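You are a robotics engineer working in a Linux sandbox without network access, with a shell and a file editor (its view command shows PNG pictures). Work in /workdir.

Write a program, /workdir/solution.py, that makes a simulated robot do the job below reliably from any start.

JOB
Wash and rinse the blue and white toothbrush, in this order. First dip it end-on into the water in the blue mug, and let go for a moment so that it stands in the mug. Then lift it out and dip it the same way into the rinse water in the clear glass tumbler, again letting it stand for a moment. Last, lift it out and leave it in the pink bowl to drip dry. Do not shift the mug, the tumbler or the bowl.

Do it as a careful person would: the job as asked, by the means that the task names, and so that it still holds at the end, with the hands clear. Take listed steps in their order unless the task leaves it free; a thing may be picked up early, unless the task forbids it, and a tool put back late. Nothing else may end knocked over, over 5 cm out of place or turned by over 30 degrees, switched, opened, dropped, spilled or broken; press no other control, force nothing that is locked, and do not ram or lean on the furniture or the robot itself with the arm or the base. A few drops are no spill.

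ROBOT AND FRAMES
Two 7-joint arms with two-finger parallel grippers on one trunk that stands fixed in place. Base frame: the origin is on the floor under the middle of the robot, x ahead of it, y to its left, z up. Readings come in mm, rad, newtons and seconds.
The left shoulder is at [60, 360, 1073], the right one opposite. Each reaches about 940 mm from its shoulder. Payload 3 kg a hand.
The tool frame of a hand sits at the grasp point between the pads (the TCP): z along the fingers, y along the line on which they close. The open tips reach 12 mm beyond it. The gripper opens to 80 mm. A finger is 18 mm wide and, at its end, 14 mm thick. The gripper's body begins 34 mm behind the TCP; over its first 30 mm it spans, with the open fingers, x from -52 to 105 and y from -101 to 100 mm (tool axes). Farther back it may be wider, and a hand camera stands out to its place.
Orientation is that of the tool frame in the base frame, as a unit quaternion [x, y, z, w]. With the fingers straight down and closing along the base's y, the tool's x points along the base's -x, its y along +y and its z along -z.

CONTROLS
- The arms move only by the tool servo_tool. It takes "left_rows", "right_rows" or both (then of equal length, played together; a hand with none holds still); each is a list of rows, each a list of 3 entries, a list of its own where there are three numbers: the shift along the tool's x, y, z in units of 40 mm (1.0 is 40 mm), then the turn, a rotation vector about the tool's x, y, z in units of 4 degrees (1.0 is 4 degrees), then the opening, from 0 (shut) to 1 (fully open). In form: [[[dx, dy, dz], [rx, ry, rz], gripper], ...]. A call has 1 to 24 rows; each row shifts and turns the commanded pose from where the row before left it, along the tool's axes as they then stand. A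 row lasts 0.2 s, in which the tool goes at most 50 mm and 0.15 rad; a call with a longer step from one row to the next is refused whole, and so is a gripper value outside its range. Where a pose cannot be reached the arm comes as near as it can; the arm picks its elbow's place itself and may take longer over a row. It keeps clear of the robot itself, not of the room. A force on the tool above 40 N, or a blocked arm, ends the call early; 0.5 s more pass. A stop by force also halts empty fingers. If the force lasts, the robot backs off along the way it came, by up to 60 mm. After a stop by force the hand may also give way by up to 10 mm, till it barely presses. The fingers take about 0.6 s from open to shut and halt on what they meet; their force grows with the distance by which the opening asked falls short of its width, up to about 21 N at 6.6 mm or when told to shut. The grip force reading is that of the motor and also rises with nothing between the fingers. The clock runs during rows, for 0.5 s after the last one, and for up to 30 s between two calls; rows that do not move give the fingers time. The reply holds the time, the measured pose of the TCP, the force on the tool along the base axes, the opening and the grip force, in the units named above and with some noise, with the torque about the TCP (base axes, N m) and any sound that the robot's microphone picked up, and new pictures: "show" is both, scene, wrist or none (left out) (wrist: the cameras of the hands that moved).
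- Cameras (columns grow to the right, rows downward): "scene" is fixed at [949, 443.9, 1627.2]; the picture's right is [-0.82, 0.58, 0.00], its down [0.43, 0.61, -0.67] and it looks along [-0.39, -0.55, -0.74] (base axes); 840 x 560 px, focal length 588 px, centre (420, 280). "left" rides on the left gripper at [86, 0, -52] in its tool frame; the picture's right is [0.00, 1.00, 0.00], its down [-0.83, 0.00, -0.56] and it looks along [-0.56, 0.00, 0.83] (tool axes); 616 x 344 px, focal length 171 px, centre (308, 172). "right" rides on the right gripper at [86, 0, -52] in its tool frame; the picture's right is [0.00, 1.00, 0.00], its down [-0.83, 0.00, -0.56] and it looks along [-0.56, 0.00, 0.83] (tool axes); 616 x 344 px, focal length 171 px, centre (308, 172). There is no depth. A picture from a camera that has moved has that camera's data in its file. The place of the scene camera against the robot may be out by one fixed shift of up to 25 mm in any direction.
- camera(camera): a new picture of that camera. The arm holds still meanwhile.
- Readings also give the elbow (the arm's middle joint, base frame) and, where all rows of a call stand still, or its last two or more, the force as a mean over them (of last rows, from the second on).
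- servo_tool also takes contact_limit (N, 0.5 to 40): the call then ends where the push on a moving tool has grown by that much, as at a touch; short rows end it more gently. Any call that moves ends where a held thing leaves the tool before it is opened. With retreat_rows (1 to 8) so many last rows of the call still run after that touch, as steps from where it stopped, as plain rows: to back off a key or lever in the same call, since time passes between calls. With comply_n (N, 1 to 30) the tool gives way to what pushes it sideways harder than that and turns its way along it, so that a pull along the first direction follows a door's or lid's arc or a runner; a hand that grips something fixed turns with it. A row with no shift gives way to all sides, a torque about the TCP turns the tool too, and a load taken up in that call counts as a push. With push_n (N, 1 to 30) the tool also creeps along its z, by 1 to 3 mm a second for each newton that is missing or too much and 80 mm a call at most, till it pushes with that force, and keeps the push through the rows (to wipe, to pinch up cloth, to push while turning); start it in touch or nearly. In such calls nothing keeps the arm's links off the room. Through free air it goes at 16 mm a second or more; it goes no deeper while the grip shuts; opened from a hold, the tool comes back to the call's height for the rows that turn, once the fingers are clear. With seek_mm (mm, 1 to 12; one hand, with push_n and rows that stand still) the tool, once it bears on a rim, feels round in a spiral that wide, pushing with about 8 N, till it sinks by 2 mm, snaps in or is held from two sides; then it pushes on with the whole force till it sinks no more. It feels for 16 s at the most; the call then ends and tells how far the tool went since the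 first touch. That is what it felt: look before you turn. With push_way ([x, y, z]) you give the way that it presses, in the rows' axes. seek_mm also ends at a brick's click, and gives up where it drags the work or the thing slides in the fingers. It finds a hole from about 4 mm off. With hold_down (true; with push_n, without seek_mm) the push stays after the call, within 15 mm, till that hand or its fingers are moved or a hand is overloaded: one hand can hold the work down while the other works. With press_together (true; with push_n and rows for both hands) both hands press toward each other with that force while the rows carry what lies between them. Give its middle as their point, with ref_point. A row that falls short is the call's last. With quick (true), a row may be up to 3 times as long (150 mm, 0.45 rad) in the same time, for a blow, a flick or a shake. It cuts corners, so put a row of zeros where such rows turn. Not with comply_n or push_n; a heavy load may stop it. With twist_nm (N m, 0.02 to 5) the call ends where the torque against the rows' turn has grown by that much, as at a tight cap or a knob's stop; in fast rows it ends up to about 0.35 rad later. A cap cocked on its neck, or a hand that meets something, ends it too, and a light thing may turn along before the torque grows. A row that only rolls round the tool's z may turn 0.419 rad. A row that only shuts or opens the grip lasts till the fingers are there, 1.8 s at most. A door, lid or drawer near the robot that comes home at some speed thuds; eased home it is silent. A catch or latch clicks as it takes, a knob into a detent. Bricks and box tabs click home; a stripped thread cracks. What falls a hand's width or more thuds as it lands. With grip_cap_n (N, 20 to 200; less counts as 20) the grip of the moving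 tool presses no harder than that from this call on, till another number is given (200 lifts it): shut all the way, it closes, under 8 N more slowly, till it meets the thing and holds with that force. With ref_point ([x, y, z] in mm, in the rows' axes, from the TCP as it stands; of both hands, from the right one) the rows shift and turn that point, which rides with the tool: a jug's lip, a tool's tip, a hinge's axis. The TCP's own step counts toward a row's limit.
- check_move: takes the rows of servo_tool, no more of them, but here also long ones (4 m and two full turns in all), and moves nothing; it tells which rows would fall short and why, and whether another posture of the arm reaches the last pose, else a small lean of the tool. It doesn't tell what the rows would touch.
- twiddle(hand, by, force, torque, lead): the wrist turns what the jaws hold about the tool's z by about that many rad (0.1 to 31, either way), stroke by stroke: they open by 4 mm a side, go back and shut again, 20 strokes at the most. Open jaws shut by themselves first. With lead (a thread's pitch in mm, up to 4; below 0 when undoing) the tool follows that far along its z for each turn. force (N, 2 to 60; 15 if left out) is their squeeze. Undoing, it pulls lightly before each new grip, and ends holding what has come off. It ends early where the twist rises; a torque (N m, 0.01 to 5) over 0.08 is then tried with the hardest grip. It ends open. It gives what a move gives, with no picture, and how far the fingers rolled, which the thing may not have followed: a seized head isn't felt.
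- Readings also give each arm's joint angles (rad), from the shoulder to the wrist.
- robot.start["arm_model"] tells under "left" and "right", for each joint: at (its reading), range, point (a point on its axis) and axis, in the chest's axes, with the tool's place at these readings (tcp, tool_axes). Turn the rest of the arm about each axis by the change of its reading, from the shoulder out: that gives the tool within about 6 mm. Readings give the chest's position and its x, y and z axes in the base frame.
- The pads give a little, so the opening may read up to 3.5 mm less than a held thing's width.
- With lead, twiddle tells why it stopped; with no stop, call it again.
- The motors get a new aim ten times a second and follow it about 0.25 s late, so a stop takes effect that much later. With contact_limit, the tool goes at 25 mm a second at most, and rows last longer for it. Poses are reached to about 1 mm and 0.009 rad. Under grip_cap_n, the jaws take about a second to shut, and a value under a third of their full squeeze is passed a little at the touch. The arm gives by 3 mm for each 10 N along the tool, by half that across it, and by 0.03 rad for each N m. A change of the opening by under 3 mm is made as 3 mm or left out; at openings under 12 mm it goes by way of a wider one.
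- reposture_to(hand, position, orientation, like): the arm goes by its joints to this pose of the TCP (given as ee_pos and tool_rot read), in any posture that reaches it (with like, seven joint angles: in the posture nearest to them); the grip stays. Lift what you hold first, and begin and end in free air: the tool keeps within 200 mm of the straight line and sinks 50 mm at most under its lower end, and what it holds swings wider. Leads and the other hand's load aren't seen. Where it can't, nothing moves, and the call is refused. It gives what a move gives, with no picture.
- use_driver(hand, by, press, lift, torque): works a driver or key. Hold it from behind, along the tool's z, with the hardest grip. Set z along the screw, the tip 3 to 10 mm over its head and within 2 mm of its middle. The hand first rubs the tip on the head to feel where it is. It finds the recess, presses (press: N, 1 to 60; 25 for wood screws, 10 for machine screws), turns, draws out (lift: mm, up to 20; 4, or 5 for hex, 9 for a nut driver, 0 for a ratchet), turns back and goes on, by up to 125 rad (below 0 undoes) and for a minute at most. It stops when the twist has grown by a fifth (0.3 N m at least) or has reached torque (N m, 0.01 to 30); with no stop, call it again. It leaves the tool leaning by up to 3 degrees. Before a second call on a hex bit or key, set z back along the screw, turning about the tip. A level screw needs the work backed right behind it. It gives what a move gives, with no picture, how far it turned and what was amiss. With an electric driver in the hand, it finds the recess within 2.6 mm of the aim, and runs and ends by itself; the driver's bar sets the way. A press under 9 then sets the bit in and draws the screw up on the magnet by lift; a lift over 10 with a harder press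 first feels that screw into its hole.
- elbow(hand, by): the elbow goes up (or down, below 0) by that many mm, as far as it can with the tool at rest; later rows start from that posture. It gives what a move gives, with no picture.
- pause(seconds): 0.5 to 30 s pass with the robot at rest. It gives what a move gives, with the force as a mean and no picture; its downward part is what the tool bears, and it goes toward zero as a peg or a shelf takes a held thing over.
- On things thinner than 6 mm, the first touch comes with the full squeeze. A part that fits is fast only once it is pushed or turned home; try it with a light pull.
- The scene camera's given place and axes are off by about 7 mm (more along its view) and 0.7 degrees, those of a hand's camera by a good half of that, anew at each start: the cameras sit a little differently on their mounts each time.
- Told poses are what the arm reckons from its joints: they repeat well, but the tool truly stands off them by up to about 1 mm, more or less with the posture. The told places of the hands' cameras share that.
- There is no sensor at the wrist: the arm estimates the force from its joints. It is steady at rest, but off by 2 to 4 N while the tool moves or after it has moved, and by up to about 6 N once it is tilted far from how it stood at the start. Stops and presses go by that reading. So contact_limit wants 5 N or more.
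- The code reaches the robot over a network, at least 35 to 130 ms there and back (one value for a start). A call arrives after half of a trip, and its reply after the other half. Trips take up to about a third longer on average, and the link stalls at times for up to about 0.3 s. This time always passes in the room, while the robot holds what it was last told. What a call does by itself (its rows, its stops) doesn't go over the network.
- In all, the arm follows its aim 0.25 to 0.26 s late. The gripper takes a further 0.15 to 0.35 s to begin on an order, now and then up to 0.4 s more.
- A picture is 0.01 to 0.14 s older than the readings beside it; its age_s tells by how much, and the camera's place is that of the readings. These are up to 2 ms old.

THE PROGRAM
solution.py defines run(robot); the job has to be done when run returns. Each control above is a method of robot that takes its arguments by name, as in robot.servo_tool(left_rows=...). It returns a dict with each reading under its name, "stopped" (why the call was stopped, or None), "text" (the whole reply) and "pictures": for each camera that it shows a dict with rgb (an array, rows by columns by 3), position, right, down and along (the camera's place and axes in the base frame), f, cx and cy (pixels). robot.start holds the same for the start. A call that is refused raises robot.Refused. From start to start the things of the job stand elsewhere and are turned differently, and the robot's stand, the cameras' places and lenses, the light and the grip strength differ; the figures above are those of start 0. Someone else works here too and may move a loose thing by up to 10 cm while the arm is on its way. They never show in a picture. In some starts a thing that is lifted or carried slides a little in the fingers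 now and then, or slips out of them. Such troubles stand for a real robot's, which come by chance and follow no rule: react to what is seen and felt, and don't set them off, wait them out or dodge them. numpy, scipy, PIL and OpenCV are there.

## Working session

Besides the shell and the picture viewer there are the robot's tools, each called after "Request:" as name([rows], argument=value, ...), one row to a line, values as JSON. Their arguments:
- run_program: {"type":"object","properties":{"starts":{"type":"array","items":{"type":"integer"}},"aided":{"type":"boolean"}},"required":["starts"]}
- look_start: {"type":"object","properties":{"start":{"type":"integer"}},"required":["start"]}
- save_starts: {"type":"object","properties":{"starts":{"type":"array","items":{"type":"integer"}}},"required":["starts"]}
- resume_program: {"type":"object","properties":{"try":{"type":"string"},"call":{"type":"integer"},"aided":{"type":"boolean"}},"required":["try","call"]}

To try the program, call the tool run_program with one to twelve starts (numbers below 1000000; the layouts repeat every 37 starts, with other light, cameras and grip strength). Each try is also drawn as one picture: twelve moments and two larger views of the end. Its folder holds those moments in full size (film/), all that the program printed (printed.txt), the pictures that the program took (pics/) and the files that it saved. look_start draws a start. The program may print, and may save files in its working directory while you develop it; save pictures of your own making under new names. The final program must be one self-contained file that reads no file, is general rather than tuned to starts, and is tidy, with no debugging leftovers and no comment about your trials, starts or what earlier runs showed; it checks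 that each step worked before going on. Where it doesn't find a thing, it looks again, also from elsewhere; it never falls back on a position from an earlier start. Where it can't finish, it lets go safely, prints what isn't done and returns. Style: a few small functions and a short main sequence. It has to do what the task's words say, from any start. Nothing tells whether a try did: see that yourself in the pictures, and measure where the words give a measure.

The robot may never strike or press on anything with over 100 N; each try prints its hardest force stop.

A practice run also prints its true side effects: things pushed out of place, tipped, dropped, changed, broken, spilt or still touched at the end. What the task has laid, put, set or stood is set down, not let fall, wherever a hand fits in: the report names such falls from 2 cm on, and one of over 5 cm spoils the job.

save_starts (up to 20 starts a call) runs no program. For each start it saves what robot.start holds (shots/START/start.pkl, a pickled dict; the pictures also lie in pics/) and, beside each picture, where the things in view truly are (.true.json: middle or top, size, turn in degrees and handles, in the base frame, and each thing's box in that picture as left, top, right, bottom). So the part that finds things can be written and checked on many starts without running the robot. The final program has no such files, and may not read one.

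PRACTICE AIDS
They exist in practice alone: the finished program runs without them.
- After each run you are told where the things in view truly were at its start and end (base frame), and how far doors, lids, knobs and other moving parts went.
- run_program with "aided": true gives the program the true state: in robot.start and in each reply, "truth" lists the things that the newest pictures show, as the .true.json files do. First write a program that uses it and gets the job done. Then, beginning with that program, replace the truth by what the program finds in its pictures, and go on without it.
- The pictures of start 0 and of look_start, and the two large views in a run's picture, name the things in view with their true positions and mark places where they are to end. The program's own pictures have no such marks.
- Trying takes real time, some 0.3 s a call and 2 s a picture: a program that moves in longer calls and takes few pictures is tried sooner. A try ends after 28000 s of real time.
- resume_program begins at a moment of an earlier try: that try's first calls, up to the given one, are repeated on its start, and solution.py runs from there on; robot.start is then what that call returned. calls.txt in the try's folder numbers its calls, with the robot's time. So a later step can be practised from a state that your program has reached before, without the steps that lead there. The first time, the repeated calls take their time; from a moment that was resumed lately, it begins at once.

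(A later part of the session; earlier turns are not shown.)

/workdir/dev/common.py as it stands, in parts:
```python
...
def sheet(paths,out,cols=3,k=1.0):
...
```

View /workdir/runs/006_start2/film.png

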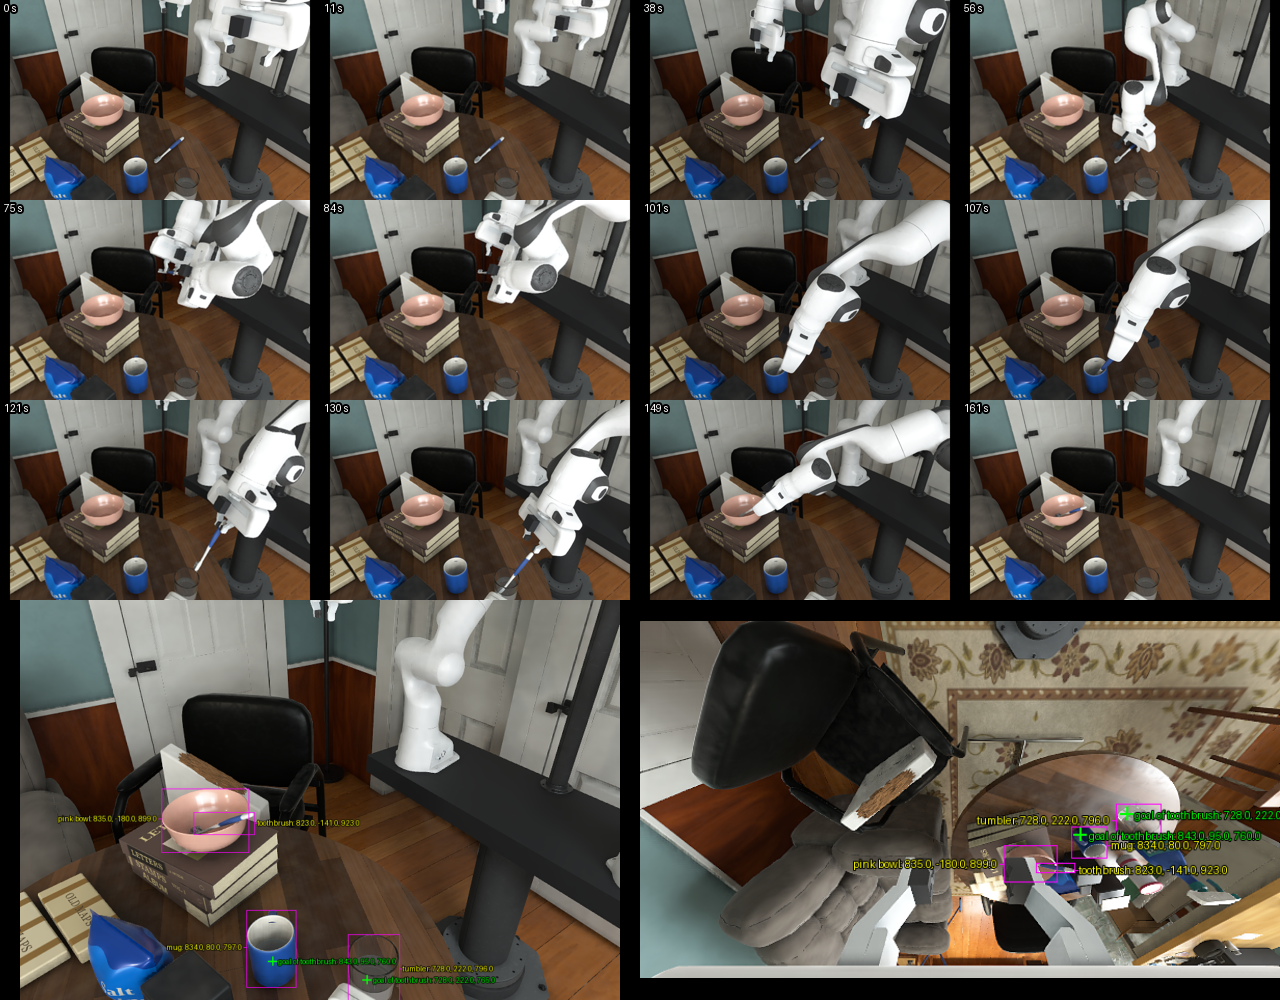

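```bash
cd /workdir; ls; ls dev runs; cat dev/a_base.py dev/b_arm.py
```

```text
dev
pics
runs
shots
solution.py
start0
dev:
a_base.py
b_arm.py
c_see0.py
cal.py
common.py
d_plan.py
data.py
e1.py
e2.py
e3.py
e4.py
fing.py
kin.py
m0.jpg
m16.jpg
m24.jpg
m32.jpg
m8.jpg
mot.py
plan0.py
port.py
reach.py
st.py
st2.py
top.py
z.jpg

runs:
003_start0
004_start22
005_start37
005_start38
005_start40
005_start42
005_start44
005_start49
005_start58
005_start61
005_start63
005_start68
005_start69
005_start72
006_start2
"""Wash a toothbrush in the mug, rinse it in the tumbler and leave it in the bowl.

Both hand cameras scan the table for the things and for a height map of the clutter. One hand picks
the brush up and offers its tail to the other, which holds it end-on, head down, with the brush and
the vessel both in view of its camera. Lengths are in mm, in the base frame unless a name says otherwise.
"""
from collections import namedtuple
from dataclasses import dataclass

import cv2
import numpy as np
from scipy import ndimage
from scipy.spatial.transform import Rotation

X, Y, UP = np.eye(3)
FINGERS_DOWN = np.diag([-1.0, 1.0, -1.0])
RANDOM = np.random.default_rng(0)

LENGTH = 190.0        # of the brush; places on it are counted from its tail
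BLUE_GRIP = (24.0, 95.0)
TAIL_HOLD = 22.0      # where the TCP sits on the brush in the end-on hold
AJAR = 0.5            # opening with which the fingers go round the brush

Brush = namedtuple("Brush", "tail way")  # way: unit vector from the tail to the head


class Trouble(Exception):
    """A step has not worked out."""


def unit(v):
    return v / np.linalg.norm(v, axis=-1, keepdims=True)


def rotmat(vector):
    return Rotation.from_rotvec(vector).as_matrix()


def rotvec(matrix):
    return Rotation.from_matrix(matrix).as_rotvec()


def ring(count):
    """Level unit vectors all round the compass."""
    angle = np.linspace(0, 2 * np.pi, count, endpoint=False)
    return np.stack([np.cos(angle), np.sin(angle), 0 * angle], -1)


def grid(*axes):
    return np.stack(np.meshgrid(*axes, indexing="ij"), -1).astype(float)


# ---------------------------------------------------------------- arms

# Balls (x, y, z, radius; tool frame) that wrap the hand with its camera and wrist, and the fingers when ajar.
HAND_BALLS = np.array(
    [[x, y, -45, 12] for x in (-10, 10) for y in np.linspace(-90, 90, 9)]
    + [[0, y, -80, 27] for y in np.linspace(-76, 76, 5)]
    + [[-38, 0, -57, 21], [-38, 0, -74, 21], [95, 0, -67, 21], [55, 0, -87, 15], [0, -62, -133, 35], [0, 62, -133, 35]]
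    + [[0, 0, z, 50] for z in (-145, -200, -260)])
FINGER_BALLS = np.array([[0, 26, 3, 11], [0, -26, 3, 11], [0, 36, -22, 13], [0, -36, -22, 13]])
TOOL_BALLS = np.vstack([HAND_BALLS, FINGER_BALLS])


def placed(balls, pos, rot):
    """Balls of the tool frame at each of many tool poses."""
    centres = pos[:, None] + balls[:, :3] @ rot.transpose(0, 2, 1)
    return np.dstack([centres, np.broadcast_to(balls[:, 3], centres.shape[:2])])


def spacing(these, those):
    """The least gap between two sets of balls."""
    a, b = these[..., :, None, :], those[..., None, :, :]
    return (np.linalg.norm(a[..., :3] - b[..., :3], axis=-1) - a[..., 3] - b[..., 3]).min((-1, -2))


class Kinematics:
    REST = np.array([0.2, 0.2, 0.1, 1.7, 0.0, 1.7, -0.8])

    def __init__(self, start, name):
        model = start["arm_model"][name]
        chest, axes = np.array(start["chest position"]), np.array(start["chest axes"])
        self.at = np.array(model["at"])
        self.low, self.high = np.array(model["range"]).T
        self.points = chest + np.array(model["point"]) @ axes
        self.axes = unit(np.array(model["axis"]) @ axes)
        self.tcp = chest + np.array(model["tcp"]) @ axes
        self.tool = Rotation.from_matrix((np.array(model["tool_axes"]) @ axes).T).as_matrix()

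    def forward(self, joints):
        """Tool poses and the joints' points and axes for many postures."""
        turn, shift, points, axes = np.tile(np.eye(3), (len(joints), 1, 1)), 0.0, [], []
        for point, axis, angle in zip(self.points, self.axes, (joints - self.at).T):
            points.append(turn @ point + shift)
            axes.append(turn @ axis)
            turn = turn @ rotmat(np.outer(angle, axis))
            shift = points[-1] - turn @ point
        return turn @ self.tcp + shift, turn @ self.tool, np.stack(points, 1), np.stack(axes, 1)

    def inverse(self, pos, rot, seed):
        """Postures for many tool poses, and their ease: the room (rad) to a joint's stop or a straight elbow."""
        joints = np.array(np.broadcast_to(seed, (len(pos), 7)))
        for i in range(40):
            at, turned, points, axes = self.forward(joints)
            miss = np.hstack([(pos - at) / 300, rotvec(rot @ turned.transpose(0, 2, 1))])
            jac = np.dstack([np.cross(axes, at[:, None] - points) / 300, axes])
            back = jac @ np.linalg.inv(jac.transpose(0, 2, 1) @ jac + 0.003 * np.eye(6))
            pull = (self.REST - joints) * [0, 0, 0.3, 0, 0.1, 0, 0] * (i < 25)
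            step = pull + (back @ (miss - (pull[:, None] @ jac)[:, 0])[..., None])[..., 0]
            step /= np.maximum(1, abs(step).max(1, keepdims=True) / 0.4)
            joints = np.clip(joints + step, self.low, self.high)
        ease = np.minimum(np.minimum(joints - self.low, self.high - joints).min(1) - 0.1, joints[:, 3] - 0.6)
        return joints, np.where(np.linalg.norm(miss, axis=1) < 0.004, ease, -1)

    def may_reach(self, pos, rot):
        """A quick test: is the wrist within the arm's length of the shoulder?"""
        wrist = pos - 207 * rot[:, :, 2] - self.points[0]
        along = (wrist * rot[:, :, 2]).sum(1)
        return np.hypot(np.linalg.norm(np.cross(wrist, rot[:, :, 2]), axis=1) - 88, along) < 717

    def forearm(self, joints):
        """Balls that wrap the arm from the elbow to the wrist."""
        _, _, points, axes = self.forward(joints)
        elbow, wrist, side = points[:, 3], points[:, 5], axes[:, 5]
        centres = [wrist + t * (elbow - wrist) + out * side
                   for t, out in ((0, 60), (0, -60), (0.25, 55), (0.25, -55), (0.5, 0), (0.75, 0), (1, 0))]
        return np.pad(np.stack(centres, 1), ((0, 0), (0, 0), (0, 1)), constant_values=70)


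class Arm(Kinematics):
    def __init__(self, robot, name):
        super().__init__(robot.start, name)
        self.robot, self.name, self.side = robot, name, np.sign(self.points[0, 1])
        self.opening = 1.0
        self.held = None  # the brush in the tool frame
        self.read(robot.start)
        self.camera_shift = camera_shift(robot.start["pictures"][name], self.pos, self.rot)

    def read(self, reply):
        self.pos = np.array(reply[self.name + "_ee_pos"])
        self.rot = Rotation.from_quat(reply[self.name + "_tool_rot"]).as_matrix()
        self.joints = np.array(reply[self.name + "_joint angles"])
        self.width = reply[self.name + "_gripper_width"]

    def view(self, reply):
        return View(reply["pictures"][self.name], self)

    def look(self):
        return self.view(self.robot.camera(camera=self.name))

    def balls(self, joints):
        """The arm, the hand and what it holds, for many postures."""
        tool = TOOL_BALLS
        if self.held:
            along = np.linspace(10, LENGTH - 10, 9)[:, None]
            tool = np.vstack([tool, np.hstack([self.held.tail + along * self.held.way, 0 * along + 10])])
        return np.hstack([self.forearm(joints), placed(tool, *self.forward(joints)[:2])])

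    def line(self, pos, rot):
        """Poses on the straight way from here."""
        part = np.linspace(0, 1, 200)[:, None]
        return self.pos + part * (pos - self.pos), self.rot @ rotmat(part * rotvec(self.rot.T @ rot))

    def rows(self, pos, rot, step):
        """Rows along closely spaced poses that start and end gently and go about step mm each."""
        turns = rotvec(rot[:-1].transpose(0, 2, 1) @ rot[1:])
        gone = np.r_[0, np.maximum(np.linalg.norm(np.diff(pos, axis=0), axis=1), 330 * np.linalg.norm(turns, axis=1)).cumsum()]
        pace = np.arange(1.0, np.ceil(gone[-1] / step) + 4)
        pace = np.minimum(np.minimum(pace, pace[::-1]), 3).cumsum()
        stops = np.r_[0, np.searchsorted(gone, pace[:-1] / pace[-1] * gone[-1]), -1]
        pos, rot = np.r_[[self.pos], pos[stops[1:]]], np.r_[[self.rot], rot[stops[1:]]]
        return [[((pos[i + 1] - pos[i]) @ rot[i] / 40).tolist(), (np.degrees(rotvec(rot[i].T @ rot[i + 1])) / 4).tolist(),
                 self.opening] for i in range(len(pos) - 1)]

    def servo(self, rows, **options):
        for i in range(0, len(rows), 24):
            reply = self.robot.servo_tool(**{self.name + "_rows": rows[i:i + 24]}, **options)
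            self.read(reply)
            if self.held and self.width < 2:
                self.held = None
                raise Trouble("the brush has slipped out of the fingers")
            if reply["stopped"]:
                return reply["stopped"]

    def move(self, pos, rot=None, step=20, **options):
        """Go straight to a pose; tells why the move was stopped, if it was."""
        return self.servo(self.rows(*self.line(pos, self.rot if rot is None else rot), step), **options)

    def grip(self, opening):
        self.opening = opening
        self.servo([[[0, 0, 0], [0, 0, 0], opening]] * 3)
```

```bash
cd /workdir; cat dev/c_see0.py dev/d_plan.py dev/e4.py
```

```text
PAD_CORNER = np.array([9.0, 49.2, -5.0])

class View:
    def __init__(self, picture, arm=None):
        self.rgb, self.f, self.centre = picture["rgb"], picture["f"], np.array([picture["cx"], picture["cy"]])
        self.axes = np.column_stack([picture["right"], picture["down"], picture["along"]])
        self.place = picture["position"] + (arm.rot @ arm.camera_shift if arm else 0)

    def pixels(self, points):
        local = (points - self.place) @ self.axes
        return self.centre - 0.5 + self.f * local[..., :2] / np.maximum(local[..., 2:], 1e-3)

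def camera_shift(picture, pos, rot):
    view = View(picture)
    t = np.linspace(1, 15, 8)[:, None]
    edge = np.vstack([PAD_CORNER + t * UP, PAD_CORNER - t * X])
    out = np.repeat([[0, .8, 0], [0, .4, -.6]], 8, 0)
    side = np.array([[[1, 1, 1]], [[1, -1, 1]]])
    g = np.log(ndimage.gaussian_filter(view.rgb.mean(2), .7) + 20)
    def score(x):
        def at(P):
            uv = view.pixels(pos + ((P * side).reshape(-1, 3) - x[:, None]) @ rot.T)
            return ndimage.map_coordinates(g, [uv[..., 1], uv[..., 0]], order=1)
        return np.sqrt(np.maximum((at(edge + out) - at(edge - out)).reshape(len(x), 4, 8).mean(2), 0)).mean(1)
    r = np.arange(-15, 15.1); G = grid(r, r, r).reshape(-1, 3); x = G[score(G).argmax()]
    G = x + G / 12
    return G[score(G).argmax()]

def cloud(a, b):
    if (b.place - a.place) @ a.axes[:, 0] < 0:
        a, b = b, a
    base = np.linalg.norm(b.place - a.place); right = unit(b.place - a.place); down = unit(np.cross(a.axes[:, 2], right))
    f, reach = 1.5 * a.f, 144
    pixel = grid(np.arange(-255, 225), np.arange(-450 - reach, 450))
    rays = np.cross(right, down) + pixel @ [down, right] / f
    pair = [cv2.remap(v.rgb, v.pixels(v.place + 1000 * rays).astype(np.float32), None, cv2.INTER_LINEAR) for v in (a, b)]
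    shift = cv2.StereoSGBM_create(0, reach, 5, P1=600, P2=3600, disp12MaxDiff=1, uniquenessRatio=10, speckleWindowSize=150,
                                  speckleRange=1, mode=cv2.STEREO_SGBM_MODE_HH).compute(*pair) / 16
    seen = shift > f * base / 750
    return a.place + rays[seen] * (f * base / shift[seen])[:, None]

def relief(clouds):
    levels = np.arange(600, 1110, 10.0)
    edges = [np.r_[c - CELL / 2, c[-1] + CELL / 2] for c in (CELLS[:, 0, 0], CELLS[0, :, 1])] + [np.r_[levels - 5, 1105]]
    votes = sum(ndimage.maximum_filter(np.histogramdd(c, edges)[0] > 0, (1, 1, 3)).astype(int) for c in clouds)
    heights = ((votes >= 3) * (levels - 10)).max(-1)
    z = np.concatenate(clouds)[:, 2]
    table = levels[votes.sum((0, 1)).argmax()]
    for _ in range(3): table = np.median(z[abs(z - table) < 15])
    return table, ndimage.grey_closing(heights, 3)

def scan(robot, arms):
    rows_ = []
    for k, (x, z, lean) in enumerate(((300, 1260, 0), (440, 1200, 0), (590, 1150, 5), (740, 1140, 15))):
        row = []
        for y in np.array([75, 0, -75]) * (-1) ** k:
            rot = rotmat(-np.radians(lean) * Y) @ FINGERS_DOWN
            rows = [arm.rows(*arm.line(np.array([x, y + 215 * arm.side, z]), rot), 38) for arm in arms]
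            still = [[[0, 0, 0], [0, 0, 0], 1.0]] * 24
            n = max(map(len, rows))
            reply = robot.servo_tool(**{a.name + "_rows": (r + still)[:n] for a, r in zip(arms, rows)}, show="wrist")
            for arm in arms: arm.read(reply)
            row.append([arm.view(reply) for arm in arms])
        rows_ += zip(*row)
    return rows_

# ---------------------------------------------------------------- planning

CELL = 6.0
CELLS = grid(np.arange(150, 1290, CELL), np.arange(-700, 700, CELL))
Stance = namedtuple("Stance", "merit arm pos rot hover joints")  # joints: the posture at the hover place


@dataclass
class Vessel:
    name: str
    radius: float    # at the rim
    height: float
    put: tuple       # lean (degrees) of the brush as it is let go; its tip's way off the axis and depth under the rim
    rest: tuple      # the same once it stands by itself
    rim: np.ndarray = None

    def leaning(self, compass, how):
        """The brush in this vessel, head down, with the head towards each compass direction."""
        lean, off, depth = how
        way = np.sin(np.radians(lean)) * compass - np.cos(np.radians(lean)) * UP
        return Brush(self.rim + off * compass - depth * UP - LENGTH * way, way)


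class Space:
    """The room left over the table."""

    def __init__(self, table, heights, vessels):
        self.table = table
        heights = heights.copy()
        for vessel in vessels:
            inside = np.linalg.norm(CELLS - vessel.rim[:2], axis=-1) < vessel.radius + 3
            heights[inside] = vessel.rim[2]
        free = table + CELL * np.arange(75) > np.where(heights > table + 25, heights, 0)[..., None]
        self.field = (CELL * ndimage.distance_transform_edt(free)).astype(np.float32)

    def gaps(self, balls):
        cell = (balls[..., :3] - [*CELLS[0, 0], self.table]) / CELL
        return ndimage.map_coordinates(self.field, np.moveaxis(cell, -1, 0), order=1, cval=300) - balls[..., 3]

    def gap(self, balls):
        """The least gap to the things and to the table top."""
        return np.minimum(self.gaps(balls), balls[..., 2] - balls[..., 3] - self.table + 5).min(-1)


def holds(brush, held, rolls):
    """Tool poses that have the held brush (tool frame) at the given places, one for each roll about its axis."""
    tail, way = np.atleast_2d(brush.tail)[:, None], np.atleast_2d(brush.way)[:, None]
    level = unit(np.cross(way, UP))
    rolls = np.radians(rolls)[:, None]
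    across = np.cos(rolls) * level + np.sin(rolls) * np.cross(way, level)
    outer = np.stack(np.broadcast_arrays(way, across, np.cross(way, across)), -1)
    rot = outer @ np.array([held.way, Y, np.cross(held.way, Y)])
    return (tail - rot @ held.tail).reshape(-1, 3), rot.reshape(-1, 3, 3)


def stances(space, arm, pos, rot, back):
    """Rate tool poses that are reached straight from a hover place: clear, well within reach, worth 0 if not."""
    hover, merit, joints = pos + back, np.zeros(len(pos)), np.zeros((len(pos), 7))
    ways = [pos + t * back for t in np.linspace(0, 1, 5)]
    gap = np.min([np.minimum(space.gap(placed(HAND_BALLS, at, rot)), space.gaps(placed(FINGER_BALLS, at, rot)).min(1) + 5)
                  for at in ways], 0)
    fit = np.flatnonzero((gap > 6) & arm.may_reach(pos, rot) & arm.may_reach(hover, rot))
    for roll in (0.5, -2.2) if len(fit) else ():
        there, ease = arm.inverse(pos[fit], rot[fit], np.r_[arm.REST[:6], roll])
        above, ease_above = arm.inverse(hover[fit], rot[fit], there)
        room = np.min([gap[fit], space.gap(arm.forearm(there)) - 10, space.gap(arm.forearm(above)) - 10], 0)
        worth = np.clip((room - 6) / 30, 0, 1) ** 0.7 * np.clip(np.minimum(ease, ease_above) / 0.5, 0, 1) ** 0.5
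        worth *= 1 - 0.08 * abs(above[:, 4]) - 0.03 * abs(above[:, 6] - arm.REST[6])
        better = worth > merit[fit]
        merit[fit[better]], joints[fit[better]] = worth[better], above[better]
    return [Stance(m, arm, *rest) for m, *rest in zip(merit, pos, rot, hover, joints)]


def route(space, arm, goal, other):
    """Closely spaced postures from here to the goal: the shortest of many bowed ways that keeps clear."""
    bows = RANDOM.normal([0, -0.15, 0, 0, 0, 0.1, 0], [0.3, 0.3, 0.01, 0.4, 0.1, 0.4, 0.1], (150, 7))
    bows *= np.linspace(0, 1.3, len(bows))[:, None]

    def ways(bows, count):
        part = np.linspace(0, 1, count)[:, None]
        return arm.joints + part * (goal - arm.joints) + np.sin(np.pi * part) ** 0.8 * bows[:, None]

    joints = ways(bows, 40)
    balls = arm.balls(joints.reshape(-1, 7))
    parked = other.balls(other.joints[None])[0]
    gap = np.minimum(space.gap(balls), spacing(balls[:, ::2], parked[::2]) - 10).reshape(len(bows), -1)
    ease = np.minimum(np.minimum(joints - arm.low, arm.high - joints).min(-1), joints[..., 3] - 0.5)
    cost = np.linalg.norm(bows, axis=1) + 30 * (np.clip(1 - gap / 45, 0, None) ** 2).mean(1)
    cost[(gap.min(1) < min(gap[0, 0] - 3, gap[0, -1] - 3, 15)) | (ease.min(1) < min(ease[0, 0] - 0.01, 0.08))] = np.inf
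    if np.isinf(cost.min()):
        raise Trouble("there is no clear way for the arm")
    return ways(bows[[cost.argmin()]], 1000)[0]


END_ON = Brush(-TAIL_HOLD * UP, UP)
SQUARE = np.array([0, 90, 180, 270])
best = lambda options: max(options, key=lambda s: s.merit)

class Job:
    def __init__(self, robot):
        self.robot = robot
        self.arms = [Arm(robot, n) for n in ("left", "right")]
        self.vessels = [Vessel("mug", 39, 95, (24, 17, 82), (31, 29, 87)), Vessel("tumbler", 39, 92, (24, 15, 75), (31, 25, 80)),
                        Vessel("pink bowl", 84, 76, (52, 22, 60), (55, 30, 62))]
    def other(self, arm): return self.arms[arm is self.arms[0]]
    def travel(self, arm, joints, end=None):
        way = route(self.space, arm, joints, self.other(arm))
        pos, rot = arm.forward(way)[:2]
        part = np.linspace(0, 1, len(way))[:, None]
        pos += (1 - part) * (arm.pos - pos[0]) + (part * (end - pos[-1]) if end is not None else 0)
        stop = arm.servo(arm.rows(pos, rot, 36))
        print('travel', arm.name, stop, (arm.pos - pos[-1]).round(1), np.degrees(rotvec(arm.rot.T @ rot[-1])).round(1), 'dq', (arm.joints - joints).round(2), 'q', joints.round(2))
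        if stop: raise Trouble(stop)
    def park(self, arm):
        q, _ = arm.inverse(np.array([[400, 400 * arm.side, 1230.]]), FINGERS_DOWN[None], np.r_[arm.REST[:6], 0])
        self.travel(arm, q[0])
    def puts(self, arm, v, held=END_ON, how=None):
        brush = v.leaning(ring(24), how or v.put)
        pos, rot = holds(brush, held, SQUARE)
        back = -110 * np.repeat(brush.way, 4, 0) if v.radius < 50 else 90 * UP
        return stances(self.space, arm, pos, rot, back)

def tru(robot, cam='scene'):
    T = {}
    for c in (cam, 'left', 'right', 'scene'):
        T = {t['name']: t for t in robot.camera(camera=c)['truth']}
        if 'toothbrush' in T: break
    t = T['toothbrush']; print('   TB', {k: t[k] for k in ('centre', 'yaw', 'tilt', 'foot_top_z', 'handles')})
    yaw, tilt = np.radians(t['yaw']), np.radians(t['tilt'])
    h = np.array(t['handles'][0]); d = np.array(t['centre']) - h
    if t['tilt'] == 0: way = np.array([np.cos(yaw), np.sin(yaw), 0])
    else: way = unit(d)
    return Brush(h - 57 * way, way)

def run(robot):
    J = Job(robot); T = {t['name']: t for t in robot.start['truth']}
    rows = scan(robot, J.arms)
    table, heights = relief([cloud(a, b) for r in rows for a, b in zip(r, r[1:])]); print('table', table)
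    np.save('heights.npy', heights)
    for v in J.vessels:
        t = T[v.name]; v.rim = np.array([*t['centre'][:2], t['foot_top_z'][1]])
        if v.name == 'mug': v.rim[:2] -= 18.5 * np.array([np.cos(np.radians(t['yaw'])), np.sin(np.radians(t['yaw']))])
    J.space = sp = Space(750, heights, J.vessels)
    brush = tru(robot)
    B, A = J.arms
    J.park(B)
    held = Brush(-80 * X + 8.5 * UP, X)
    s = best(stances(sp, A, *holds(brush, held, np.array([0, 180])), 100 * UP)); print('pick', s.merit)
    A.opening = AJAR; J.travel(A, s.joints, s.hover); A.look()
    A.move(s.pos + 25 * UP, s.rot); A.look(); print(A.move(s.pos, s.rot, 6, contact_limit=8)); A.grip(0); A.held = held; print('w', A.width)
    A.move(s.hover); tru(robot, A.name)
    # handover
    tails = grid([520, 600], [0], [1000, 1080]).reshape(-1, 3); opts = []
    for tail in tails:
        for az in (40, 70, 100):
            for dip in (20, 45):
                way = rotmat(-B.side * np.radians(az) * UP) @ rotmat(np.radians(dip) * Y) @ X
                opts.append((tail, way))
    st = Brush(*map(np.array, zip(*opts))); rolls = np.arange(0, 360, 30)
    pa, ra = holds(st, held, rolls); sa = stances(sp, A, pa, ra, -60 * ra[:, :, 2])
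    pb, rb = holds(st, END_ON, rolls); sb = stances(sp, B, pb, rb, -80 * rb[:, :, 2])
    cands = []
    for i, a in enumerate(sa):
        for k in (3, 9):
            b = sb[i // 12 * 12 + (i + k) % 12]
            if a.merit * b.merit > 0:
                ba = np.vstack([placed(TOOL_BALLS, a.pos[None], a.rot[None])[0], A.forearm(a.joints[None])[0]])
                bb = np.vstack([placed(TOOL_BALLS, b.pos[None], b.rot[None])[0], B.forearm(b.joints[None])[0]])
                g = spacing(ba, bb); cands.append((a.merit * b.merit * min(g, 30) / 30, g, a, b))
    m, g, a, b = max(cands, key=lambda c: c[0]); print('handover', m, g, a.pos, b.rot[:, 2])
    J.travel(A, a.joints, a.hover); A.move(a.pos, a.rot)
    B.opening = AJAR; J.travel(B, b.joints, b.hover); B.look(); tru(robot, B.name)
    B.move(b.pos - 35 * b.rot[:, 2], b.rot); B.look()
    print(B.move(b.pos, b.rot, 10), B.pos - b.pos); B.look(); robot.camera(camera='scene'); B.grip(0); print('w', B.width)
    A.held = None; A.grip(AJAR); B.held = END_ON; A.move(a.hover); B.move(b.hover); J.park(A); tru(robot, B.name)
    for v in J.vessels:
        s = best(J.puts(B, v)); print(v.name, s.merit, s.pos.round(), s.rot.round(2).tolist())
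        J.travel(B, s.joints, s.hover); tru(robot, B.name)
        print(B.move(s.pos, s.rot, 12)); tru(robot, B.name); robot.camera(camera='scene')
        B.held = None; B.grip(AJAR); tru(robot, B.name); B.move(s.pos - 50 * s.rot[:, 2]); robot.pause(seconds=2); brush = tru(robot, B.name); robot.camera(camera='scene')
        if v is J.vessels[-1]: break
        pos, rot = holds(brush, END_ON, SQUARE); i = np.linalg.norm(rotvec(B.rot.T @ rot), axis=1).argmin()
        B.move(pos[i] - 70 * brush.way, rot[i]); B.look(); B.move(pos[i] - 35 * brush.way); B.look(); B.move(pos[i], step=10); tru(robot, B.name)
        B.grip(0); print('w', B.width); B.held = END_ON; B.move(pos[i] - 125 * brush.way + 10 * UP, step=15); tru(robot, B.name)
    J.park(B)
```

```bash
cd /workdir; cat dev/common.py dev/data.py dev/top.py; cat runs/006_start2/printed.txt | head -100
```

```text
import pickle, json, numpy as np, cv2
def load(s):
    return pickle.load(open(f'/workdir/shots/{s}/start.pkl','rb'))
def truth(s):
    T={}
    for c in ('left','right','scene'):
        for t in json.load(open(f'/workdir/shots/{s}/pics/000_{c}.true.json'))['things']:
            T[t['name']]=t
    return T
def pic(path):
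    d=json.load(open(path[:-4]+'.json'))
    d={k:(np.array(v) if isinstance(v,list) else v) for k,v in d.items()}
    d['rgb']=cv2.imread(path)[...,::-1].copy(); return d
def sheet(paths,out,cols=3,k=1.0):
    ims=[]
    for p in paths:
        im=(cv2.imread(p) if isinstance(p,str) else np.ascontiguousarray(p[...,::-1]))
        if k!=1: im=cv2.resize(im,None,fx=k,fy=k,interpolation=cv2.INTER_CUBIC if k>1 else cv2.INTER_AREA)
        if isinstance(p,str): cv2.putText(im,p.split('/')[-1][:-4],(5,18),0,0.6,(0,255,255),2)
        ims.append(im)
    H=max(i.shape[0] for i in ims); W=max(i.shape[1] for i in ims)
    ims=[np.pad(i,((0,H-i.shape[0]),(0,W-i.shape[1]),(0,0))) for i in ims]
    while len(ims)%cols: ims.append(np.zeros_like(ims[0]))
    cv2.imwrite(out,np.vstack([np.hstack(ims[i:i+cols]) for i in range(0,len(ims),cols)]),[cv2.IMWRITE_JPEG_QUALITY,92])
import glob
def survey_pics(s,run='005'):
    out={}
    for h in('left','right'):
        out[h]=[pic(f) for f in sorted(glob.glob(f'/workdir/runs/{run}_start{s}/pics/*_{h}.png'))[1:10]]
    return out
def world(s):
    """true boxes: name -> (x,y,yaw,size,foot,top)"""
    T=truth(s%37); b=T['pink bowl']['centre']; out={}
    A={'book1':(850,-262,114,270,200,861),'book2':(850,-266,111,270,200,824),'book3':(850,-270,108,270,200,787),'tin':(995,75,105,100,90,865),'spray':(870,315,-70,111,58,1020),
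       'bag':(1050,-45,112,140,104,895),'wipes':(1015,315,110,80,80,896),'scale':(1143,236,112,112,125,888),'meter':(1150,145,110,50,80,825)}
    for n,(x,y,yaw,a,c,top) in A.items():
        if b[0]>900: x,y,yaw=700-y,x-700,yaw+90
        else: y+=b[1]+230
        out[n]=(x,y,yaw,a,c,top)
    m=T['mug']; y=np.radians(m['yaw']); u=np.array([np.cos(y),np.sin(y)]); c=np.array(m['centre'][:2])-18.5*u
    out['mug']=(*c,None,79,79,845); out['handle']=(*(c+58*u),m['yaw'],38,14,835)
    out['tumbler']=(*T['tumbler']['centre'][:2],None,80,80,842); out['bowl']=(*b[:2],None,170,170,937)
    t=T['toothbrush']; out['brush']=(*t['centre'][:2],t['yaw'],190,15,760)
    return out
from st import *
import cal,os
cal.CORNER=np.array([9,49.2,-5.])
S=[37,38,40,42,44,49,58,61,63,68,69,72]
def views(s):
    f=f'/tmp/off{s}.pkl'; log=pickle.load(open(f'../runs/005_start{s}/log.pkl','rb')); P=survey_pics(s)
    Rs={h:[Rot.from_quat(l[h+'_tool_rot']).as_matrix() for l in log] for h in P}
    if not os.path.exists(f):
        pickle.dump({h:cal.calib(cal.tool_cam(P[h][0],np.array(log[0][h+'_ee_pos']),Rs[h][0]),P[h][0]['rgb'].mean(2))[0][:3] for h in P},open(f,'wb'))
    off=pickle.load(open(f,'rb'))
    for h in P:
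        for p,R in zip(P[h],Rs[h]): p['position']=p['position']+R@off[h]
    return P
from data import *
out=[]
for s in [38,40,42,44,69,72]:
    P=views(s); V=P['left']+P['right']; W=world(s); row=[]
    for n,z,ext in(('tumbler',842,75),('mug',845,75),('bowl',937,120),('brush',756,120)):
        c=W[n][:2]; a=np.linspace(-ext,ext,200); X=np.stack([*np.meshgrid(c[0]+a,c[1]+a,indexing='ij'),np.full((200,200),z)],-1)
        acc=0;w=0; best=None
        for p in V:
            uv=project(p,X); m=(uv[...,0]>0)&(uv[...,0]<615)&(uv[...,1]>0)&(uv[...,1]<215)
            d=((X-p['position'])@p['along']); ww=m/np.linalg.norm(X-p['position'],axis=-1)**3
            im=sample(p['rgb'],uv); acc=acc+im*ww[...,None]; w=w+ww
            if best is None or ww[100,100]>best[0]: best=(ww[100,100],im)
        row.append(np.hstack([(acc/np.maximum(w,1e-15)[...,None]).astype('u1'),best[1]]))
    out.append(np.hstack(row))
sheet(out,'z.jpg',1)
table 749.913065623942
   TB {'centre': [647.0, 21.0, 758.0], 'yaw': 15.0, 'tilt': 0, 'foot_top_z': [750.0, 767.0], 'handles': [[610.0, 11.0, 754.0]]}
travel left None [-0.3 -1.5  0.5] [ 0.5 -0.   0.1] dq [ 0.02 -0.   -0.01  0.   -0.01 -0.    0.02] q [-0.21 -0.68  0.07  2.29  0.04  1.53 -0.16]
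pick 0.7753222436837167
travel right None [ 0.8  0.2 -0.4] [ 0.2 -0.3 -0.2] dq [-0.36  0.08  0.43 -0.02 -0.38  0.05  0.22] q [ 0.51  0.67  0.08  1.66 -0.07  0.82 -2.78]
None
w 12.4
   TB {'centre': [647.0, 21.0, 858.0], 'yaw': 15.0, 'tilt': 1, 'foot_top_z': [849.0, 866.0], 'handles': [[610.0, 11.0, 854.0]]}
handover 0.31910925380279814 11.002906878489028 [ 582.3233029   -75.77475637 1059.55566883] [-0.16317591 -0.92541658 -0.34202014]
travel right None [ 1.1 -0.   0.2] [0.  0.1 0.5] dq [-0.16 -0.01  0.16 -0.    0.1  -0.   -0.08] q [ 0.36 -0.21  0.14  2.44 -0.19  0.3  -0.63]
travel left None [-0.5 -0.2  0.7] [-0.3 -0.1 -0.2] dq [ 0.11 -0.   -0.12 -0.    0.02  0.03 -0.01] q [ 0.07  0.24  0.18  1.92  1.27  1.3  -1.07]
   TB {'centre': [582.0, -88.0, 1050.0], 'yaw': -100.0, 'tilt': 37, 'foot_top_z': [1007.0, 1093.0], 'handles': [[591.0, -52.0, 1060.0]]}
None [ 0.38987005 -0.04083528  0.02444315]
w 9.2
travel right None [-1.1  0.6  1.6] [-0.   0.1 -0. ] dq [ 0.05 -0.   -0.03 -0.   -0.02  0.    0.02] q [-0.21 -0.68  0.07  2.29  0.04  1.53 -0.16]
   TB {'centre': [596.0, -14.0, 1076.0], 'yaw': -99.0, 'tilt': 37, 'foot_top_z': [1031.0, 1120.0], 'handles': [[604.0, 22.0, 1086.0]]}
mug 0.9787265849177167 [807. 132. 916.] [[-0.65, 0.71, 0.29], [0.65, 0.71, -0.29], [-0.41, -0.0, -0.91]]
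travel left None [-0.8  1.  -1.1] [-0.4  0.   0.2] dq [ 0.21 -0.   -0.24 -0.    0.18  0.03 -0.11] q [ 0.1   0.49  0.16  1.65  0.23  0.66 -0.71]
   TB {'centre': [793.0, 143.0, 950.0], 'yaw': -43.0, 'tilt': 91, 'foot_top_z': [860.0, 1039.0], 'handles': [[784.0, 157.0, 984.0]]}
None
   TB {'centre': [826.0, 111.0, 850.0], 'yaw': -42.0, 'tilt': 92, 'foot_top_z': [760.0, 940.0], 'handles': [[817.0, 125.0, 885.0]]}
   TB {'centre': [824.0, 110.0, 837.0], 'yaw': -39.0, 'tilt': 99, 'foot_top_z': [754.0, 921.0], 'handles': [[810.0, 125.0, 870.0]]}
   TB {'centre': [824.0, 110.0, 837.0], 'yaw': -39.0, 'tilt': 99, 'foot_top_z': [754.0, 921.0], 'handles': [[810.0, 125.0, 870.0]]}
   TB {'centre': [824.0, 110.0, 837.0], 'yaw': -39.0, 'tilt': 99, 'foot_top_z': [754.0, 921.0], 'handles': [[810.0, 125.0, 870.0]]}
w 9.2
   TB {'centre': [780.0, 158.0, 953.0], 'yaw': -43.0, 'tilt': 96, 'foot_top_z': [869.0, 1037.0], 'handles': [[767.0, 175.0, 985.0]]}
tumbler 0.9742575819435608 [676. 236. 920.] [[-0.88, 0.26, 0.39], [0.24, 0.97, -0.11], [-0.41, -0.0, -0.91]]
travel left None [-0.2 -0.2 -0.2] [-0.2  0.2 -0.1] dq [ 0.24 -0.   -0.24  0.    0.02 -0.   -0.02] q [ 0.09  0.02  0.1   2.33  0.07  0.37 -0.13]
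   TB {'centre': [662.0, 238.0, 954.0], 'yaw': -12.0, 'tilt': 94, 'foot_top_z': [865.0, 1043.0], 'handles': [[647.0, 245.0, 989.0]]}
None
   TB {'centre': [706.0, 226.0, 855.0], 'yaw': -12.0, 'tilt': 94, 'foot_top_z': [765.0, 944.0], 'handles': [[691.0, 233.0, 889.0]]}
   TB {'centre': [699.0, 225.0, 840.0], 'yaw': -12.0, 'tilt': 102, 'foot_top_z': [758.0, 921.0], 'handles': [[678.0, 233.0, 871.0]]}
   TB {'centre': [699.0, 225.0, 840.0], 'yaw': -12.0, 'tilt': 102, 'foot_top_z': [758.0, 921.0], 'handles': [[678.0, 233.0, 871.0]]}
   TB {'centre': [699.0, 225.0, 840.0], 'yaw': -12.0, 'tilt': 102, 'foot_top_z': [758.0, 921.0], 'handles': [[678.0, 233.0, 871.0]]}
w 9.4
   TB {'centre': [629.0, 251.0, 951.0], 'yaw': -18.0, 'tilt': 98, 'foot_top_z': [869.0, 1032.0], 'handles': [[610.0, 261.0, 982.0]]}
pink bowl 0.939569516142807 [780. -84. 980.] [[-0.31, 0.87, 0.39], [0.53, 0.5, -0.68], [-0.79, -0.0, -0.62]]
travel left None [-0.8 -0.7 -0.6] [ 0.2  0.2 -0.1] dq [-0.09  0.02  0.12  0.02 -0.14 -0.04  0.07] q [ 0.29  0.71  0.35  1.35  0.64  0.39 -1.1 ]
   TB {'centre': [807.0, -135.0, 1024.0], 'yaw': -58.0, 'tilt': 101, 'foot_top_z': [960.0, 1089.0], 'handles': [[794.0, -108.0, 1048.0]]}
None
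   TB {'centre': [807.0, -134.0, 935.0], 'yaw': -58.0, 'tilt': 100, 'foot_top_z': [870.0, 1000.0], 'handles': [[795.0, -107.0, 959.0]]}
   TB {'centre': [823.0, -141.0, 923.0], 'yaw': -60.0, 'tilt': 34, 'foot_top_z': [865.0, 980.0], 'handles': [[806.0, -111.0, 939.0]]}
   TB {'centre': [823.0, -141.0, 923.0], 'yaw': -60.0, 'tilt': 34, 'foot_top_z': [865.0, 980.0], 'handles': [[806.0, -111.0, 939.0]]}
travel left None [ 0.3  1.2 -2.9] [-0.3  0.2 -0.3] dq [-0.08 -0.01  0.05  0.01  0.04 -0.01 -0.05] q [-0.21 -0.68  0.07  2.29  0.04  1.53 -0.16]
```

```bash
cd /workdir/dev; ls ../runs/006_start2/pics | grep png | tr '\n' ' '; python3 -c "
from common import *
import glob
P=sorted(glob.glob('../runs/006_start2/pics/*_left.png')+glob.glob('../runs/006_start2/pics/*_right.png'))
P=[p for p in P if int(p.split('/')[-1][:3])>=20]
print(len(P))
sheet(P[:12],'z.jpg',3)
sheet(P[12:24],'z2.jpg',3)
sheet(P[24:],'z3.jpg',3)
"; cat ../runs/006_start2/calls.txt | head -30
```

```text
000_left.png 000_right.png 000_scene.png 001_left.png 001_right.png 003_left.png 003_right.png 004_left.png 004_right.png 005_left.png 005_right.png 007_left.png 007_right.png 008_left.png 008_right.png 009_left.png 009_right.png 011_left.png 011_right.png 012_left.png 012_right.png 013_left.png 013_right.png 015_left.png 015_right.png 016_left.png 016_right.png 017_scene.png 022_right.png 024_right.png 029_right.png 035_left.png 036_left.png 038_left.png 040_left.png 041_scene.png 049_left.png 052_left.png 054_left.png 055_scene.png 057_left.png 061_left.png 062_scene.png 064_left.png 066_left.png 068_left.png 072_left.png 075_left.png 077_left.png 078_scene.png 080_left.png 083_left.png 084_scene.png 086_left.png 088_left.png 090_left.png 094_left.png 097_left.png 099_left.png 100_scene.png 102_left.png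 105_left.png 106_scene.png 28
1 5.9 s servo_tool
2 7.4 s servo_tool
3 9.0 s servo_tool
4 11.2 s servo_tool
5 12.9 s servo_tool
6 14.4 s servo_tool
7 16.6 s servo_tool
8 18.1 s servo_tool
9 19.7 s servo_tool
10 21.7 s servo_tool
11 23.4 s servo_tool
12 25.0 s servo_tool
13 37.9 s camera
14 42.3 s servo_tool
15 49.0 s servo_tool
16 51.7 s servo_tool
17 51.8 s camera
18 53.7 s servo_tool
19 53.7 s camera
20 55.9 s servo_tool
21 57.6 s servo_tool
22 59.8 s servo_tool
23 59.8 s camera
24 67.8 s servo_tool
25 69.6 s servo_tool
26 74.9 s servo_tool
27 74.9 s camera
28 74.9 s camera
29 76.7 s servo_tool
30 76.7 s camera
```

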